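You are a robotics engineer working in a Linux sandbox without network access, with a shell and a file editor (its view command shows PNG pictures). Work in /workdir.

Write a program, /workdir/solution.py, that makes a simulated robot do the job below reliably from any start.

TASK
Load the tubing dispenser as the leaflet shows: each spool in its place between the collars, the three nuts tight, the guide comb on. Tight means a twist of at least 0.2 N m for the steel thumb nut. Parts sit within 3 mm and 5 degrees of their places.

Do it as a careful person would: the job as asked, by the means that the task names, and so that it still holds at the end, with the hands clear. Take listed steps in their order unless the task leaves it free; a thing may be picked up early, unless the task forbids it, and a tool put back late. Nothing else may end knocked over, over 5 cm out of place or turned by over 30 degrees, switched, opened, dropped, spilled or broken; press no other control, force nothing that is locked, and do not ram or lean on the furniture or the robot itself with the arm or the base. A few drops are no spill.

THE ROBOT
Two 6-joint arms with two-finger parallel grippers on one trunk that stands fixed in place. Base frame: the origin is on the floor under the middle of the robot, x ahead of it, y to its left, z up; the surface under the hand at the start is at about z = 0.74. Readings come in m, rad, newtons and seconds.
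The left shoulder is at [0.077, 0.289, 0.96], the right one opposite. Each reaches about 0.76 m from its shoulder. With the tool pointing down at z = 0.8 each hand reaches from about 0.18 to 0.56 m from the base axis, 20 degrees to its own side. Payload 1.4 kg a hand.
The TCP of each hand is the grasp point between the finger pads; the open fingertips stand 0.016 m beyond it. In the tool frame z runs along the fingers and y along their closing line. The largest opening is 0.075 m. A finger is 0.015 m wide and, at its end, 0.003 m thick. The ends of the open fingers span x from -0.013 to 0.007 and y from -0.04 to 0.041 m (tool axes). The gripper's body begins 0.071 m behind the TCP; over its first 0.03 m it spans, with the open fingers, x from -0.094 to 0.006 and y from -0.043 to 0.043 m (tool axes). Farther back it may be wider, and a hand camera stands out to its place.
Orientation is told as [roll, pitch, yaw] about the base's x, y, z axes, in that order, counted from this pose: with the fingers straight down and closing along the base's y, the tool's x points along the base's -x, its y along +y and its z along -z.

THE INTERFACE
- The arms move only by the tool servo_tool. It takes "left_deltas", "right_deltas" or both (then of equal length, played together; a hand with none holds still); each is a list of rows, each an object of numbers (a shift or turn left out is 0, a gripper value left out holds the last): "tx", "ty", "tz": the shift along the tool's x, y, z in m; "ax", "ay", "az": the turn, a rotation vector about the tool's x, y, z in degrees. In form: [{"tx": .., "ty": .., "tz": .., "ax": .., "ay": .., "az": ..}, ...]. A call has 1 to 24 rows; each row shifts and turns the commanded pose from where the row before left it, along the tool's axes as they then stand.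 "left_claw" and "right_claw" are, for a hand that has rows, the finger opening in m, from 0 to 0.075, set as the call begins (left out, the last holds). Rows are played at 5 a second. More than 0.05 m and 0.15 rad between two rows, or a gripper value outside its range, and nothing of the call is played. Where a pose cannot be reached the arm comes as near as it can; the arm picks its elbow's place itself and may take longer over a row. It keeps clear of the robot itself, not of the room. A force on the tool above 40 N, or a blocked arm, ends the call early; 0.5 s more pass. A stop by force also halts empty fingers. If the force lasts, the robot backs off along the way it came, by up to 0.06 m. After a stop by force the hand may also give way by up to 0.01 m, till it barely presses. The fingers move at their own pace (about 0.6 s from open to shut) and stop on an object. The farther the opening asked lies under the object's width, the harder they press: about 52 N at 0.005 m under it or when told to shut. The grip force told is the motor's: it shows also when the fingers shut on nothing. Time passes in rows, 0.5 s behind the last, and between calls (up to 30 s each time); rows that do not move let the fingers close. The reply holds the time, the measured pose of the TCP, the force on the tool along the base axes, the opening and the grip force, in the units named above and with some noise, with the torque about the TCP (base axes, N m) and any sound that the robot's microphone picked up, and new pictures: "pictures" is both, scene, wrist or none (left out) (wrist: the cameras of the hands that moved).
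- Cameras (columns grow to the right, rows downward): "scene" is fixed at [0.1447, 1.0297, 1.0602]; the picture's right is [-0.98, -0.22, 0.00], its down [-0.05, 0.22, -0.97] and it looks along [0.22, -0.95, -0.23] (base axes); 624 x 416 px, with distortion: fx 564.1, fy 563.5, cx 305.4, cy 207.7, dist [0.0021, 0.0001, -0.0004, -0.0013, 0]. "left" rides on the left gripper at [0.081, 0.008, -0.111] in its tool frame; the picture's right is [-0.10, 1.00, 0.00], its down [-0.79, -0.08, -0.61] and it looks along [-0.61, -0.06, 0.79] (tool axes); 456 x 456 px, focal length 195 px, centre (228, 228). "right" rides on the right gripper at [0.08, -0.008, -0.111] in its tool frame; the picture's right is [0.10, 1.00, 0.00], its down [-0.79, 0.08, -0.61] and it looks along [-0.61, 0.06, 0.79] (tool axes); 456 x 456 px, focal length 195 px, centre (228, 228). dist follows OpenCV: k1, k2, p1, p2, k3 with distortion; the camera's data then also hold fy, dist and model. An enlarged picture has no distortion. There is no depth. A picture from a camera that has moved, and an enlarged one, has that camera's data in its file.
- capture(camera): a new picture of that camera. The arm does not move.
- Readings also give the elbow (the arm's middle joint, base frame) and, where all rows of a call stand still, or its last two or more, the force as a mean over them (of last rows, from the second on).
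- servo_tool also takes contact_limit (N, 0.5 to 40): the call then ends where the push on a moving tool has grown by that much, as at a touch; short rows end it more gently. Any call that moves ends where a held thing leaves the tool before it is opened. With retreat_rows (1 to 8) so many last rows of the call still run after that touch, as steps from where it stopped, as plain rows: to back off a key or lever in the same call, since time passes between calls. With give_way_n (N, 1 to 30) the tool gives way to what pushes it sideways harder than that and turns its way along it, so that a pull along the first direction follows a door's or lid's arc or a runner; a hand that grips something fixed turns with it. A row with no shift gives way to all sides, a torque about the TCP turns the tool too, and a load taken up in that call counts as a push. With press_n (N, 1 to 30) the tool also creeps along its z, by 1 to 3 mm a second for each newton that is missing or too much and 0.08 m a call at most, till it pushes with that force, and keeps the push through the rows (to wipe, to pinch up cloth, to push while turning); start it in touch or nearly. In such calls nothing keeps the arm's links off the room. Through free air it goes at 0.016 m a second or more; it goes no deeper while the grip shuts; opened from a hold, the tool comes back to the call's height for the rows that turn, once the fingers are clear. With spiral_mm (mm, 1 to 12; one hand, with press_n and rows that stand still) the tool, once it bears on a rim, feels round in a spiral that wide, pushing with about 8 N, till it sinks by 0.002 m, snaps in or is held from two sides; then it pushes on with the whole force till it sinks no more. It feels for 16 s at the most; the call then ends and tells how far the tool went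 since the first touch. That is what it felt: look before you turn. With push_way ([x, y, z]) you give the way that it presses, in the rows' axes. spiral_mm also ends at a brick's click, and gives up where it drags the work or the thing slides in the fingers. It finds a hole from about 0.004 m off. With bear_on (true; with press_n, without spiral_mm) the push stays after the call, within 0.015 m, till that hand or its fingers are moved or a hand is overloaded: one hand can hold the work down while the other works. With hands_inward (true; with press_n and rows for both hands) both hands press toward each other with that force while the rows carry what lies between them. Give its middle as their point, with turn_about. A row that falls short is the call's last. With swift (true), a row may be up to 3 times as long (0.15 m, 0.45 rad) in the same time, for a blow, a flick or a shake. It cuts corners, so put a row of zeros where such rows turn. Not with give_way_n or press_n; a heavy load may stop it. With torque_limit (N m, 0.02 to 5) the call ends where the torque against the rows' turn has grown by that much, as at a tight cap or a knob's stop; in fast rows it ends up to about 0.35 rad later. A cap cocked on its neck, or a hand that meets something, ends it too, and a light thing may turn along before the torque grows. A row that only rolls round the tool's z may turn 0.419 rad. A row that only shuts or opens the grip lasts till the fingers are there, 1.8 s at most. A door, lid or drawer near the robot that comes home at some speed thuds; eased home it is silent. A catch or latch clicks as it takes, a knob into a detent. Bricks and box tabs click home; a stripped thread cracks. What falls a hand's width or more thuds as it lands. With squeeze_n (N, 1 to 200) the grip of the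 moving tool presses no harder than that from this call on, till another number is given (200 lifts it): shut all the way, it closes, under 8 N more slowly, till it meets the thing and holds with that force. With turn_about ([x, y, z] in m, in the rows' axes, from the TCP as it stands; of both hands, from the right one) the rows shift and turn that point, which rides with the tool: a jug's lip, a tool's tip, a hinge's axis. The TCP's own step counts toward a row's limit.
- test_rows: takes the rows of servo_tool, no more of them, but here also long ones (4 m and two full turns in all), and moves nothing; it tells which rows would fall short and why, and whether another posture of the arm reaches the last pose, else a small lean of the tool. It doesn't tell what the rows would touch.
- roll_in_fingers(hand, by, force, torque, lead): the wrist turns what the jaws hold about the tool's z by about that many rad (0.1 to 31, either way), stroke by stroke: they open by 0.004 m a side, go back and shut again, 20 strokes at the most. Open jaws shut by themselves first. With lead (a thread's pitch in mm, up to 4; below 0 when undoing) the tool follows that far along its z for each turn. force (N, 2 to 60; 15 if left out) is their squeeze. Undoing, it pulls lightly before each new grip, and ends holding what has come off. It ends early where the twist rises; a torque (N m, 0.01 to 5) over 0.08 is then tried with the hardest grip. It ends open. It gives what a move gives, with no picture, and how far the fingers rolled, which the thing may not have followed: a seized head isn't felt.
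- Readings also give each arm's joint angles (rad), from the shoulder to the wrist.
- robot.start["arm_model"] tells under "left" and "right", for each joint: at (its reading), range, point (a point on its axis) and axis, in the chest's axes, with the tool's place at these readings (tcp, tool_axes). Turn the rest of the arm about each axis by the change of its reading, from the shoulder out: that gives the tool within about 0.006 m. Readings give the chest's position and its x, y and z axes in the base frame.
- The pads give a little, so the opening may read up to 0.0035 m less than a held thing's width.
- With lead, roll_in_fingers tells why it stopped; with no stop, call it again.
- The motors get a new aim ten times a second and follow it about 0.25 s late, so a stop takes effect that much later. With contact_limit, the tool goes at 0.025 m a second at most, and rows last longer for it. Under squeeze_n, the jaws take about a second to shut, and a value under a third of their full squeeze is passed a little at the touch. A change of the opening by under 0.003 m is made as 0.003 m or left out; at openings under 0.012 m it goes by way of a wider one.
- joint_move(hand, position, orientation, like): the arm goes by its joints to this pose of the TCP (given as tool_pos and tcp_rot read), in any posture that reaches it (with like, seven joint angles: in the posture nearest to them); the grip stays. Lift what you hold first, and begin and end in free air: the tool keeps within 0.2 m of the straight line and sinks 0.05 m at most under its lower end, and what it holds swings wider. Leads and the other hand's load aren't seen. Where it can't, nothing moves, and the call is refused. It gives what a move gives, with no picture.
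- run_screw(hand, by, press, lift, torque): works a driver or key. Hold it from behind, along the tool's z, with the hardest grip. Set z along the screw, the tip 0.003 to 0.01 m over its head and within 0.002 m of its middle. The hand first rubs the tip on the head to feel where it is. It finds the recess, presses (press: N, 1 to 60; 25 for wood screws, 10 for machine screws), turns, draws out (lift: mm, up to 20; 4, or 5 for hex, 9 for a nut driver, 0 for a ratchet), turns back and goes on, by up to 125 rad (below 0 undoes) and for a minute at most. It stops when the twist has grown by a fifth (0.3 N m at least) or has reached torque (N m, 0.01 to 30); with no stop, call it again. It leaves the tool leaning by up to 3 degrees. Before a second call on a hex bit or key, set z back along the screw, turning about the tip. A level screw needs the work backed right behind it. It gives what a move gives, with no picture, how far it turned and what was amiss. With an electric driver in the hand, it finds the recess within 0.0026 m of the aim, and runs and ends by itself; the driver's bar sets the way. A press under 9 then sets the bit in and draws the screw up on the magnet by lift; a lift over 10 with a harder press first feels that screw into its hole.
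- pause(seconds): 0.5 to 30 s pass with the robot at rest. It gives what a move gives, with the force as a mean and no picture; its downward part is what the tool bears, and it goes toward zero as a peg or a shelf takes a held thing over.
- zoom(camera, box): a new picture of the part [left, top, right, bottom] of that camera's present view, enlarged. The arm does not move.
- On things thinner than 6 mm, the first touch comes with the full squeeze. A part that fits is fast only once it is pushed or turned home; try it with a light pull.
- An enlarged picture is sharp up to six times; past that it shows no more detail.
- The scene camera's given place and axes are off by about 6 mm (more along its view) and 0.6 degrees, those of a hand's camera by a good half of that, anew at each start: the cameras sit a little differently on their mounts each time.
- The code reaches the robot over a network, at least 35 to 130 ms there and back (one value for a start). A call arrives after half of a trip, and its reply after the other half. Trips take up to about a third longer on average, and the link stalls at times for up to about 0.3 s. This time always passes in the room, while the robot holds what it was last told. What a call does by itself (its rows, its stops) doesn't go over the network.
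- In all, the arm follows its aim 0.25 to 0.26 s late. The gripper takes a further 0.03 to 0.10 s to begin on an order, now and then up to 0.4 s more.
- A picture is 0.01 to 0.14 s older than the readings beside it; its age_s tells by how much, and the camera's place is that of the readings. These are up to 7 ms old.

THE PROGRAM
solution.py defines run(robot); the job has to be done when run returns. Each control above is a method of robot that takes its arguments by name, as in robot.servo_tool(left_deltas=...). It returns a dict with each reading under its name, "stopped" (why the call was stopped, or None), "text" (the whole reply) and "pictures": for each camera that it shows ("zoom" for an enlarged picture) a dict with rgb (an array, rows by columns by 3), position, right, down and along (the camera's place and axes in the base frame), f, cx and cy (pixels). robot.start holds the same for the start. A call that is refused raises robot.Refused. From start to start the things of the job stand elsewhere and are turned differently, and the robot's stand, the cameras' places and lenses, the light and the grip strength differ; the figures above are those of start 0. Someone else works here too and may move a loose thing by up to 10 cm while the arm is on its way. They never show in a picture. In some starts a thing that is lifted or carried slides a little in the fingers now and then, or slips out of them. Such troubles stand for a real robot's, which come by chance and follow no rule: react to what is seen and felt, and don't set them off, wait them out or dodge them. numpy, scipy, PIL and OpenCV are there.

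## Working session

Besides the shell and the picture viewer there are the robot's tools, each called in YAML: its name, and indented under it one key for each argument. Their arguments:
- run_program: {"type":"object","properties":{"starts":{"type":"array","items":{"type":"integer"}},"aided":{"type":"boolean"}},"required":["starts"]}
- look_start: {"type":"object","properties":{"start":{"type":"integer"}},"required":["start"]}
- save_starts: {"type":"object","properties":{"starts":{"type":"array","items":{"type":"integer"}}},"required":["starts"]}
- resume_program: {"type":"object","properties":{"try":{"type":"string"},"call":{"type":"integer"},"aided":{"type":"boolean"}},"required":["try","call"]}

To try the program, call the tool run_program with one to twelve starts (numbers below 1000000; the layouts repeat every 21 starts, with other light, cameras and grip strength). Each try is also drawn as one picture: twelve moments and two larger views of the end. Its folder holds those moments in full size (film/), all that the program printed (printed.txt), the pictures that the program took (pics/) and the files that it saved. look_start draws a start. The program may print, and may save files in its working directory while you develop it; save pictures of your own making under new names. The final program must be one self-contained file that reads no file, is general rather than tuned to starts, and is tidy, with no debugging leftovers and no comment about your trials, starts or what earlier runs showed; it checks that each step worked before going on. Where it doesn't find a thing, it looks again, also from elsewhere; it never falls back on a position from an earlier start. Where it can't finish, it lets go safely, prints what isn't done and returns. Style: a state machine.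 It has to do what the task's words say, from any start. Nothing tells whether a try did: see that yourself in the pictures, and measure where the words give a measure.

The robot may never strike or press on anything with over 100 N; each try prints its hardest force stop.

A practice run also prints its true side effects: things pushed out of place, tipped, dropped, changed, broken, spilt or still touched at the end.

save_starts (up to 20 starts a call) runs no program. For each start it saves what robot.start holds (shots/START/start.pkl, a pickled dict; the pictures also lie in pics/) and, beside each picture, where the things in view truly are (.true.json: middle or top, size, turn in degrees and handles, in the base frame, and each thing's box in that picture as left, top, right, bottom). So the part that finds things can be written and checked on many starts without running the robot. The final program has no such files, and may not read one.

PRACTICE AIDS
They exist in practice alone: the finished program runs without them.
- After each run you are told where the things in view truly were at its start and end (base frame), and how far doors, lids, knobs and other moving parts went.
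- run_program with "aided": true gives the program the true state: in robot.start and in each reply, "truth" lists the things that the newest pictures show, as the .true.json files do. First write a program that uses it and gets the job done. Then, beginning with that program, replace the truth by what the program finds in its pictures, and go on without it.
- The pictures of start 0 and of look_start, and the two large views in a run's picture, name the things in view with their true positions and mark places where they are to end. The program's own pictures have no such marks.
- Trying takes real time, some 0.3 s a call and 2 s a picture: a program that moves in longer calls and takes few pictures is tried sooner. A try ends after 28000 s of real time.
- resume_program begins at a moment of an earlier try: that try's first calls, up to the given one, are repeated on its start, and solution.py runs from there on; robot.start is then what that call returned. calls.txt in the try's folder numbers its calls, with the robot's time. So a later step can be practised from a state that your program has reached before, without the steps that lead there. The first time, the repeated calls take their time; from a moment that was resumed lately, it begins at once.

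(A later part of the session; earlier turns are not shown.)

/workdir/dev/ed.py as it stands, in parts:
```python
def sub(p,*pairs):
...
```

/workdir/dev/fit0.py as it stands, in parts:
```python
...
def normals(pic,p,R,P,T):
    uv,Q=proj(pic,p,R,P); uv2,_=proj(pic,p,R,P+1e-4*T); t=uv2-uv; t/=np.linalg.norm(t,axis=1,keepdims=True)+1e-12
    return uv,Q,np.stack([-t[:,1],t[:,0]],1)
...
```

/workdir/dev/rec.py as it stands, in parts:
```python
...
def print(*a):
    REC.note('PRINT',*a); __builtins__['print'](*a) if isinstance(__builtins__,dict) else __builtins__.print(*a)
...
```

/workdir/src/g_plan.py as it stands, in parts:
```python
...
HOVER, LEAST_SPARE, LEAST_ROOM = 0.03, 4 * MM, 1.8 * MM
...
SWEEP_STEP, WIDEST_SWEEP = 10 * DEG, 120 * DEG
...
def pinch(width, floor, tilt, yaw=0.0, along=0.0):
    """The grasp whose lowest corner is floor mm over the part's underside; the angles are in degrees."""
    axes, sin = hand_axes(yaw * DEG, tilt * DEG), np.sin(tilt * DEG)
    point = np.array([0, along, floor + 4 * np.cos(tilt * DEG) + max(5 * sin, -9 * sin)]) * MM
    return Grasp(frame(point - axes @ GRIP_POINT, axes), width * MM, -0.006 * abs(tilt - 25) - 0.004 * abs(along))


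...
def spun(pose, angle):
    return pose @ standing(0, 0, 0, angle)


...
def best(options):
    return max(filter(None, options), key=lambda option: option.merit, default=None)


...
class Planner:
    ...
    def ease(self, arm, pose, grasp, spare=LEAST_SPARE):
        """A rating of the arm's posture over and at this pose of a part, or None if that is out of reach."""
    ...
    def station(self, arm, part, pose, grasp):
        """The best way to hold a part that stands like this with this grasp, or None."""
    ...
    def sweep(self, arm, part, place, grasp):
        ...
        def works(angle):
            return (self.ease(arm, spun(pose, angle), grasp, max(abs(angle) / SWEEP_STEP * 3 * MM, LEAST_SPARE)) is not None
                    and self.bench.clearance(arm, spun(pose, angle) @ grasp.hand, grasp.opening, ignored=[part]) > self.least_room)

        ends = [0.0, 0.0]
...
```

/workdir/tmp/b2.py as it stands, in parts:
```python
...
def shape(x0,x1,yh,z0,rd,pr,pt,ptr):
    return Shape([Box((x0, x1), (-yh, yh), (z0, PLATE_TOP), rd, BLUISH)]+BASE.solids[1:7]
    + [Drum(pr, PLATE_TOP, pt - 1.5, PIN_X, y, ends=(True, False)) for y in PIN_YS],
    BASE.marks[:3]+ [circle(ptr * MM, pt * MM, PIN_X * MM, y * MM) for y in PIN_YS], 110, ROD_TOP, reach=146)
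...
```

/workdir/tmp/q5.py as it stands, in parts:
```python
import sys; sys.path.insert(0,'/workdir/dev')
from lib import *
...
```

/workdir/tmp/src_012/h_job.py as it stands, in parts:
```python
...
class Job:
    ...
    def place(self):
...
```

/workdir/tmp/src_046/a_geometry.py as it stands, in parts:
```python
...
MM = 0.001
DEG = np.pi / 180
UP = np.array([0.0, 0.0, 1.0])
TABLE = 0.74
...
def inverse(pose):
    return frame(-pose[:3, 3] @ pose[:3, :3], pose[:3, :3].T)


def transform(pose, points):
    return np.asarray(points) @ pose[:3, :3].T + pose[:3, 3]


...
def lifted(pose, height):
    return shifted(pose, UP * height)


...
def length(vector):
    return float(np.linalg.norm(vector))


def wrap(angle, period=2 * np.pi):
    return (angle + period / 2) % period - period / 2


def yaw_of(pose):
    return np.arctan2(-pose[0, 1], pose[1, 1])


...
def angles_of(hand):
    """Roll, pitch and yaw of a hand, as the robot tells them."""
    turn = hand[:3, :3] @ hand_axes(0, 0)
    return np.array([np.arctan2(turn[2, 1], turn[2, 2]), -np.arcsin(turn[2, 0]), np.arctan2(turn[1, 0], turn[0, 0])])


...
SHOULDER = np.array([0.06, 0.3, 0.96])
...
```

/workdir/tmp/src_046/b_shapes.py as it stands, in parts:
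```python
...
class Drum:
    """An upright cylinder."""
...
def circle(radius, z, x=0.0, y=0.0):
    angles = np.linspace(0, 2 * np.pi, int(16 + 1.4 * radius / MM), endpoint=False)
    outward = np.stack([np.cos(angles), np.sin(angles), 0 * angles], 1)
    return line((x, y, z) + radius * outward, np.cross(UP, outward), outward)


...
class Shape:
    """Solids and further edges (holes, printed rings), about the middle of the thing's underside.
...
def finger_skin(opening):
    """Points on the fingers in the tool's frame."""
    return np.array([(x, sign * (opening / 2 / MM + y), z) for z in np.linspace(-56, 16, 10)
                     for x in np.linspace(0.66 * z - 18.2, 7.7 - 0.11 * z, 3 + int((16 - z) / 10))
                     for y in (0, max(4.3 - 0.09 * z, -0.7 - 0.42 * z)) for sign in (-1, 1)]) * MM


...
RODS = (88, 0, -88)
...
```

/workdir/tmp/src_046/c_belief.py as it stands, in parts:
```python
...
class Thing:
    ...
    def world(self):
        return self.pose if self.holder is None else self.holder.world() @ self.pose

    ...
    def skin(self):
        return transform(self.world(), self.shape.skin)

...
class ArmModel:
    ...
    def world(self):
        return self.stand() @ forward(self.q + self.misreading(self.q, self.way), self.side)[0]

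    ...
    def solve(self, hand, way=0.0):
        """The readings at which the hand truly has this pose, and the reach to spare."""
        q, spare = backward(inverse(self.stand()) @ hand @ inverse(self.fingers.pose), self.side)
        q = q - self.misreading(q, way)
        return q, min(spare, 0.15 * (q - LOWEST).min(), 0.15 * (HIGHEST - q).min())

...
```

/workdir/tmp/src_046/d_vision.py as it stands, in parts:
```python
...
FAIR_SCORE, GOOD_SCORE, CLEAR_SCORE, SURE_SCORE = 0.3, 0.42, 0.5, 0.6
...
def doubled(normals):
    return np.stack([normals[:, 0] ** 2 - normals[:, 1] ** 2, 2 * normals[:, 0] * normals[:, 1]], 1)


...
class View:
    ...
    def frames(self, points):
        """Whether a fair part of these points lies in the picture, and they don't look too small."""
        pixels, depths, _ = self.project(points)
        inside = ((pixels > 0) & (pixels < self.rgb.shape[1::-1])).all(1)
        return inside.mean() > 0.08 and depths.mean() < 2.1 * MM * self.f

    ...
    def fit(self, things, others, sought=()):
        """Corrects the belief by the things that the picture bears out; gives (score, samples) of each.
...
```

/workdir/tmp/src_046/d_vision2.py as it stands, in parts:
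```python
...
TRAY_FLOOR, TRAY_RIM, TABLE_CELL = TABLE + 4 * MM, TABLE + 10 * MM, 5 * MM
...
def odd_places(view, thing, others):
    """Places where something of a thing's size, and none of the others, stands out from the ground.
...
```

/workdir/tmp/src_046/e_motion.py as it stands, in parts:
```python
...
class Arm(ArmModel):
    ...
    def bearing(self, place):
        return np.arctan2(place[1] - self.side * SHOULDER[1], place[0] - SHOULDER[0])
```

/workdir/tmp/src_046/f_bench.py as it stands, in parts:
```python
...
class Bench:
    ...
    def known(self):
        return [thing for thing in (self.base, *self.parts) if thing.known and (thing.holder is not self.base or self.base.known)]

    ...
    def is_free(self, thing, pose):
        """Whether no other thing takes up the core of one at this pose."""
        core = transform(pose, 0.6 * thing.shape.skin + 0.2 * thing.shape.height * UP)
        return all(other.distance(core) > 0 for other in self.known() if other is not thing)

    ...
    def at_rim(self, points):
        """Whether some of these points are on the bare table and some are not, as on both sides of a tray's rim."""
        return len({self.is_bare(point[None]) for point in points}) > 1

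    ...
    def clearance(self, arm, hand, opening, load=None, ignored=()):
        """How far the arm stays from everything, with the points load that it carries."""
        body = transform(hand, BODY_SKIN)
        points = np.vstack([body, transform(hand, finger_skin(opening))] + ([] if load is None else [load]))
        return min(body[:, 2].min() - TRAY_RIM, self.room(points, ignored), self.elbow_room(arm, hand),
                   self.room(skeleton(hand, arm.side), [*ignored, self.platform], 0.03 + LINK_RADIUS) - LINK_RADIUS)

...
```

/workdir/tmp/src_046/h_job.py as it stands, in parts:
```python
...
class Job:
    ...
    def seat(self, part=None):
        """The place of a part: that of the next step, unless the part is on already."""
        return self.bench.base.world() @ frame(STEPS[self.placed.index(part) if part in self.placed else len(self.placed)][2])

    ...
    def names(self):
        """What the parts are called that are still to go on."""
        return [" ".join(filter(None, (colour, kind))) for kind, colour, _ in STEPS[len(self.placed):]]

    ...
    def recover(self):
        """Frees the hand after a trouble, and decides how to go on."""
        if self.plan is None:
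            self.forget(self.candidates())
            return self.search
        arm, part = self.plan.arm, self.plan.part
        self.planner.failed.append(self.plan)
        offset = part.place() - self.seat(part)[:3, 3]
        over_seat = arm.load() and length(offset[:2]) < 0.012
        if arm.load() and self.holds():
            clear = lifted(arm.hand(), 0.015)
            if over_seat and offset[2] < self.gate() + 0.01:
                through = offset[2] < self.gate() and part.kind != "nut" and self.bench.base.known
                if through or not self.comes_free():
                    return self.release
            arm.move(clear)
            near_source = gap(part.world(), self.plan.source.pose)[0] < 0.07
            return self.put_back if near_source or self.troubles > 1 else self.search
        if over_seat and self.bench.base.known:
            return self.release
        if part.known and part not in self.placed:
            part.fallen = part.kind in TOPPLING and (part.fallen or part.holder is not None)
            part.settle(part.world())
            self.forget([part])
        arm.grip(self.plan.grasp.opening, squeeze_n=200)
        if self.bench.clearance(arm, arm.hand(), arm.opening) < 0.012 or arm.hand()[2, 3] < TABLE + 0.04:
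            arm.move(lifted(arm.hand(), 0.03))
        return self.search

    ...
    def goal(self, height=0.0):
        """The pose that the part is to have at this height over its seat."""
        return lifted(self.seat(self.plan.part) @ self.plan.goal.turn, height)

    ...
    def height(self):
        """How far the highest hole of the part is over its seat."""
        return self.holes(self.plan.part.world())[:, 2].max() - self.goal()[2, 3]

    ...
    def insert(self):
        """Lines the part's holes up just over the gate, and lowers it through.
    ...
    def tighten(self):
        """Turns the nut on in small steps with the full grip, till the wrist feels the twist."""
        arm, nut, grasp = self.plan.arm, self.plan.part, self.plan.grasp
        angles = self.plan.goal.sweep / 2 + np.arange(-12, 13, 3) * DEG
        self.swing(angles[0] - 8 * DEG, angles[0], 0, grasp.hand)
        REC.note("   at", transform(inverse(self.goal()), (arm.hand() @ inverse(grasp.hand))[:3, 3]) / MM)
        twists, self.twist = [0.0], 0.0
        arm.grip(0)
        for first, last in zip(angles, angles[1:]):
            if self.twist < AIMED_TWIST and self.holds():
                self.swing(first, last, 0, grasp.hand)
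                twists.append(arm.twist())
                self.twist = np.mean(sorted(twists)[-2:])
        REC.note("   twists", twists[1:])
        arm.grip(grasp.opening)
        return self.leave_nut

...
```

```bash
cd /workdir; awk 'length>126 {print FILENAME": "FNR": "$0}' src/*.py | grep -v REC
```

```text
src/b_shapes.py: 175: HAND_CORE = np.array([(-44, 0, -125), (-60, 0, -80), (-20, 0, -80), (-15, 0, -40), (0, 0, -10), (25, 0, -110), (70, 0, -110)]) * MM
src/b_shapes.py: 191: NUT = Shape([Drum(12.5, 5, 15, ends=(False, True)), Drum(8, 1.5, 5, ends=(False, False))], [circle(4.35 * MM, 15 * MM)], 26, 15,
src/b_shapes.py: 192:             weight=0.55, underside=[circle(radius * MM, z * MM) for radius, z in ((12.5, 5), (7.8, 0), (5.9, 0), (4.35, 1.6))])
src/d_vision.py: 154:         moves, pixels, wanted = (moves[some] @ ways.T).reshape(-1, len(ways)), edges.pixels[some], doubled(edges.normals[some])
src/d_vision.py: 162:             guesses = np.vstack([best, best.repeat(50, 0) + random.normal(0, 1, (2000, len(ways))) * np.minimum(0.6 * blur / sizes, 0.6)])
src/e_motion.py: 84:                                             orientation=angles_of(self.command).tolist(), like=np.insert(self.aim, 2, 0).tolist()))
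src/f_bench.py: 31:         return [thing for thing in (self.base, *self.parts) if thing.known and (thing.holder is not self.base or self.base.known)]
src/f_bench.py: 41:         return dict.fromkeys(sought, (0.0, 0)) | self.fit(view, [thing for thing in self.known() if view.frames(thing.skin())], sought)
src/f_bench.py: 96:                 thing.known = (score > GOOD_SCORE and count > (25 if shape.round else 100) and self.is_free(thing, thing.world())
src/f_bench.py: 120:         places += [place for place in odd_places(view, thing, others) if all(length(place - there) > 0.015 for there in places)]
src/f_bench.py: 180:             poses += [hand for hand in options if arm.solve(hand)[1] > 0.01 and abs(hand[1, 3]) < max(SHOULDER[1], abs(place[1]))
src/f_bench.py: 223:             return free - 2 * MM + 0.25 * min(length(offset - np.clip(offset @ out, 0, 0.06) * out) for out in (UP, -end[:3, 2]))
src/g_plan.py: 26:           "comb": [pinch(32, 16, tilt) for tilt in range(-30, 60, 5)] + [pinch(16, 3.5, tilt, 90) for tilt in range(0, 40, 8)],
src/g_plan.py: 127:                     and self.bench.clearance(arm, spun(pose, angle) @ grasp.hand, grasp.opening, ignored=[part]) > self.least_room)
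src/g_plan.py: 147:         start, goal = (lifted(station.pose @ plan.grasp.hand, self.rise(station.pose)) for station in (plan.source, plan.goal))
src/g_plan.py: 201:             astride = part.shape.round and lowest < TRAY_RIM and self.bench.at_rim(middle + np.outer((-1, 1), axes[:, 1]) * (width / 2 + 0.012))
src/g_plan.py: 223:                       and (part.shape.round or abs(wrap(yaw_of(spot) - yaw_of(axes) - arm.bearing(spot[:3, 3]), np.pi)) < 5 * DEG)]
src/g_plan.py: 226:                 pose = lifted(pose, max(TABLE + 3 * MM - transform(pose @ grasp.hand, finger_skin(grasp.width))[:, 2].min(), 0))
src/h_job.py: 277:         hand = lifted(hand, max(source.pose[2, 3] - transform(hand @ inverse(arm.hand()), self.plan.part.skin())[:, 2].min(), 0))
src/h_job.py: 503:         print(f"Not done. Not in place: {', '.join(self.names()) or 'nothing'}. Nuts not tight: {len(RODS) - len(self.tight)}.")
```

```bash
cd /workdir; python3 - <<'E'
import sys; sys.path.insert(0,'/workdir/dev')
from ed import sub
sub('b_shapes.py',
'''HAND_CORE = np.array([(-44, 0, -125), (-60, 0, -80), (-20, 0, -80), (-15, 0, -40), (0, 0, -10), (25, 0, -110), (70, 0, -110)]) * MM
''','''HAND_CORE = np.array([(-44, 0, -125), (-60, 0, -80), (-20, 0, -80), (-15, 0, -40), (0, 0, -10),
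                      (25, 0, -110), (70, 0, -110)]) * MM
''',
'''NUT = Shape([Drum(12.5, 5, 15, ends=(False, True)), Drum(8, 1.5, 5, ends=(False, False))], [circle(4.35 * MM, 15 * MM)], 26, 15,
            weight=0.55, underside=[circle(radius * MM, z * MM) for radius, z in ((12.5, 5), (7.8, 0), (5.9, 0), (4.35, 1.6))])
''','''NUT = Shape([Drum(12.5, 5, 15, ends=(False, True)), Drum(8, 1.5, 5, ends=(False, False))],
            [circle(4.35 * MM, 15 * MM)], 26, 15, weight=0.55,
            underside=[circle(radius * MM, z * MM) for radius, z in ((12.5, 5), (7.8, 0), (5.9, 0), (4.35, 1.6))])
''')
sub('d_vision.py',
'''        moves, pixels, wanted = (moves[some] @ ways.T).reshape(-1, len(ways)), edges.pixels[some], doubled(edges.normals[some])
''','''        moves = (moves[some] @ ways.T).reshape(-1, len(ways))
        pixels, wanted = edges.pixels[some], doubled(edges.normals[some])
''',
'''            guesses = np.vstack([best, best.repeat(50, 0) + random.normal(0, 1, (2000, len(ways))) * np.minimum(0.6 * blur / sizes, 0.6)])
''','''            scatter = random.normal(0, 1, (2000, len(ways))) * np.minimum(0.6 * blur / sizes, 0.6)
            guesses = np.vstack([best, best.repeat(50, 0) + scatter])
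''')
sub('e_motion.py',
'''                                            orientation=angles_of(self.command).tolist(), like=np.insert(self.aim, 2, 0).tolist()))
''','''                                            orientation=angles_of(self.command).tolist(),
                                            like=np.insert(self.aim, 2, 0).tolist()))
''')
sub('f_bench.py',
'''        return [thing for thing in (self.base, *self.parts) if thing.known and (thing.holder is not self.base or self.base.known)]
''','''        return [thing for thing in (self.base, *self.parts)
                if thing.known and (thing.holder is not self.base or self.base.known)]
''',
'''        return dict.fromkeys(sought, (0.0, 0)) | self.fit(view, [thing for thing in self.known() if view.frames(thing.skin())], sought)
''','''        framed = [thing for thing in self.known() if view.frames(thing.skin())]
        return dict.fromkeys(sought, (0.0, 0)) | self.fit(view, framed, sought)
''',
'''                thing.known = (score > GOOD_SCORE and count > (25 if shape.round else 100) and self.is_free(thing, thing.world())
''','''                thing.known = (score > GOOD_SCORE and count > (25 if shape.round else 100)
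                               and self.is_free(thing, thing.world())
''',
'''        places += [place for place in odd_places(view, thing, others) if all(length(place - there) > 0.015 for there in places)]
''','''        places += [place for place in odd_places(view, thing, others)
                   if all(length(place - there) > 0.015 for there in places)]
''',
'''            poses += [hand for hand in options if arm.solve(hand)[1] > 0.01 and abs(hand[1, 3]) < max(SHOULDER[1], abs(place[1]))
''','''            poses += [hand for hand in options
                      if arm.solve(hand)[1] > 0.01 and abs(hand[1, 3]) < max(SHOULDER[1], abs(place[1]))
''',
'''            return free - 2 * MM + 0.25 * min(length(offset - np.clip(offset @ out, 0, 0.06) * out) for out in (UP, -end[:3, 2]))
''','''            aside = min(length(offset - np.clip(offset @ out, 0, 0.06) * out) for out in (UP, -end[:3, 2]))
            return free - 2 * MM + 0.25 * aside
''')
sub('g_plan.py',
'''          "comb": [pinch(32, 16, tilt) for tilt in range(-30, 60, 5)] + [pinch(16, 3.5, tilt, 90) for tilt in range(0, 40, 8)],
''','''          "comb": ([pinch(32, 16, tilt) for tilt in range(-30, 60, 5)]
                   + [pinch(16, 3.5, tilt, 90) for tilt in range(0, 40, 8)]),
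''',
'''            return (self.ease(arm, spun(pose, angle), grasp, max(abs(angle) / SWEEP_STEP * 3 * MM, LEAST_SPARE)) is not None
                    and self.bench.clearance(arm, spun(pose, angle) @ grasp.hand, grasp.opening, ignored=[part]) > self.least_room)
''','''            there, spare = spun(pose, angle), max(abs(angle) / SWEEP_STEP * 3 * MM, LEAST_SPARE)
            return (self.ease(arm, there, grasp, spare) is not None
                    and self.bench.clearance(arm, there @ grasp.hand, grasp.opening, ignored=[part]) > self.least_room)
''',
'''        start, goal = (lifted(station.pose @ plan.grasp.hand, self.rise(station.pose)) for station in (plan.source, plan.goal))
''','''        start, goal = (lifted(end.pose @ plan.grasp.hand, self.rise(end.pose)) for end in (plan.source, plan.goal))
''',
'''            astride = part.shape.round and lowest < TRAY_RIM and self.bench.at_rim(middle + np.outer((-1, 1), axes[:, 1]) * (width / 2 + 0.012))
''','''            tips = middle + np.outer((-1, 1), axes[:, 1]) * (width / 2 + 0.012)
            astride = part.shape.round and lowest < TRAY_RIM and self.bench.at_rim(tips)
''',
'''                      and (part.shape.round or abs(wrap(yaw_of(spot) - yaw_of(axes) - arm.bearing(spot[:3, 3]), np.pi)) < 5 * DEG)]
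''','''                      and (part.shape.round
                           or abs(wrap(yaw_of(spot) - yaw_of(axes) - arm.bearing(spot[:3, 3]), np.pi)) < 5 * DEG)]
''',
'''                pose = lifted(pose, max(TABLE + 3 * MM - transform(pose @ grasp.hand, finger_skin(grasp.width))[:, 2].min(), 0))
''','''                lowest = transform(pose @ grasp.hand, finger_skin(grasp.width))[:, 2].min()
                pose = lifted(pose, max(TABLE + 3 * MM - lowest, 0))
''')
sub('h_job.py',
'''        hand = lifted(hand, max(source.pose[2, 3] - transform(hand @ inverse(arm.hand()), self.plan.part.skin())[:, 2].min(), 0))
''','''        lowest = transform(hand @ inverse(arm.hand()), self.plan.part.skin())[:, 2].min()
        hand = lifted(hand, max(source.pose[2, 3] - lowest, 0))
''',
'''        print(f"Not done. Not in place: {', '.join(self.names()) or 'nothing'}. Nuts not tight: {len(RODS) - len(self.tight)}.")
''','''        print(f"Not done. Not in place: {', '.join(self.names()) or 'nothing'}.",
              f"Nuts not tight: {len(RODS) - len(self.tight)}.")
''',
'''        arm, part = self.plan.arm, self.plan.part
        rise = self.planner.rise(self.seat()) - self.height()
''','''        arm, rise = self.plan.arm, self.planner.rise(self.seat()) - self.height()
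''',
'''        arm, nut, grasp = self.plan.arm, self.plan.part, self.plan.grasp
        angles = self.plan.goal.sweep''','''        arm, grasp = self.plan.arm, self.plan.grasp
        angles = self.plan.goal.sweep''')
E
python3 dev/final.py; cp -r src tmp/src_047; dev/build.sh dev/rec.py dev/x.py
```

```text
unused arg outlines eye
unused global _
unused global _
undefined set()
2196 lines; longest 126 ; over 130: []
2291 solution.py
```

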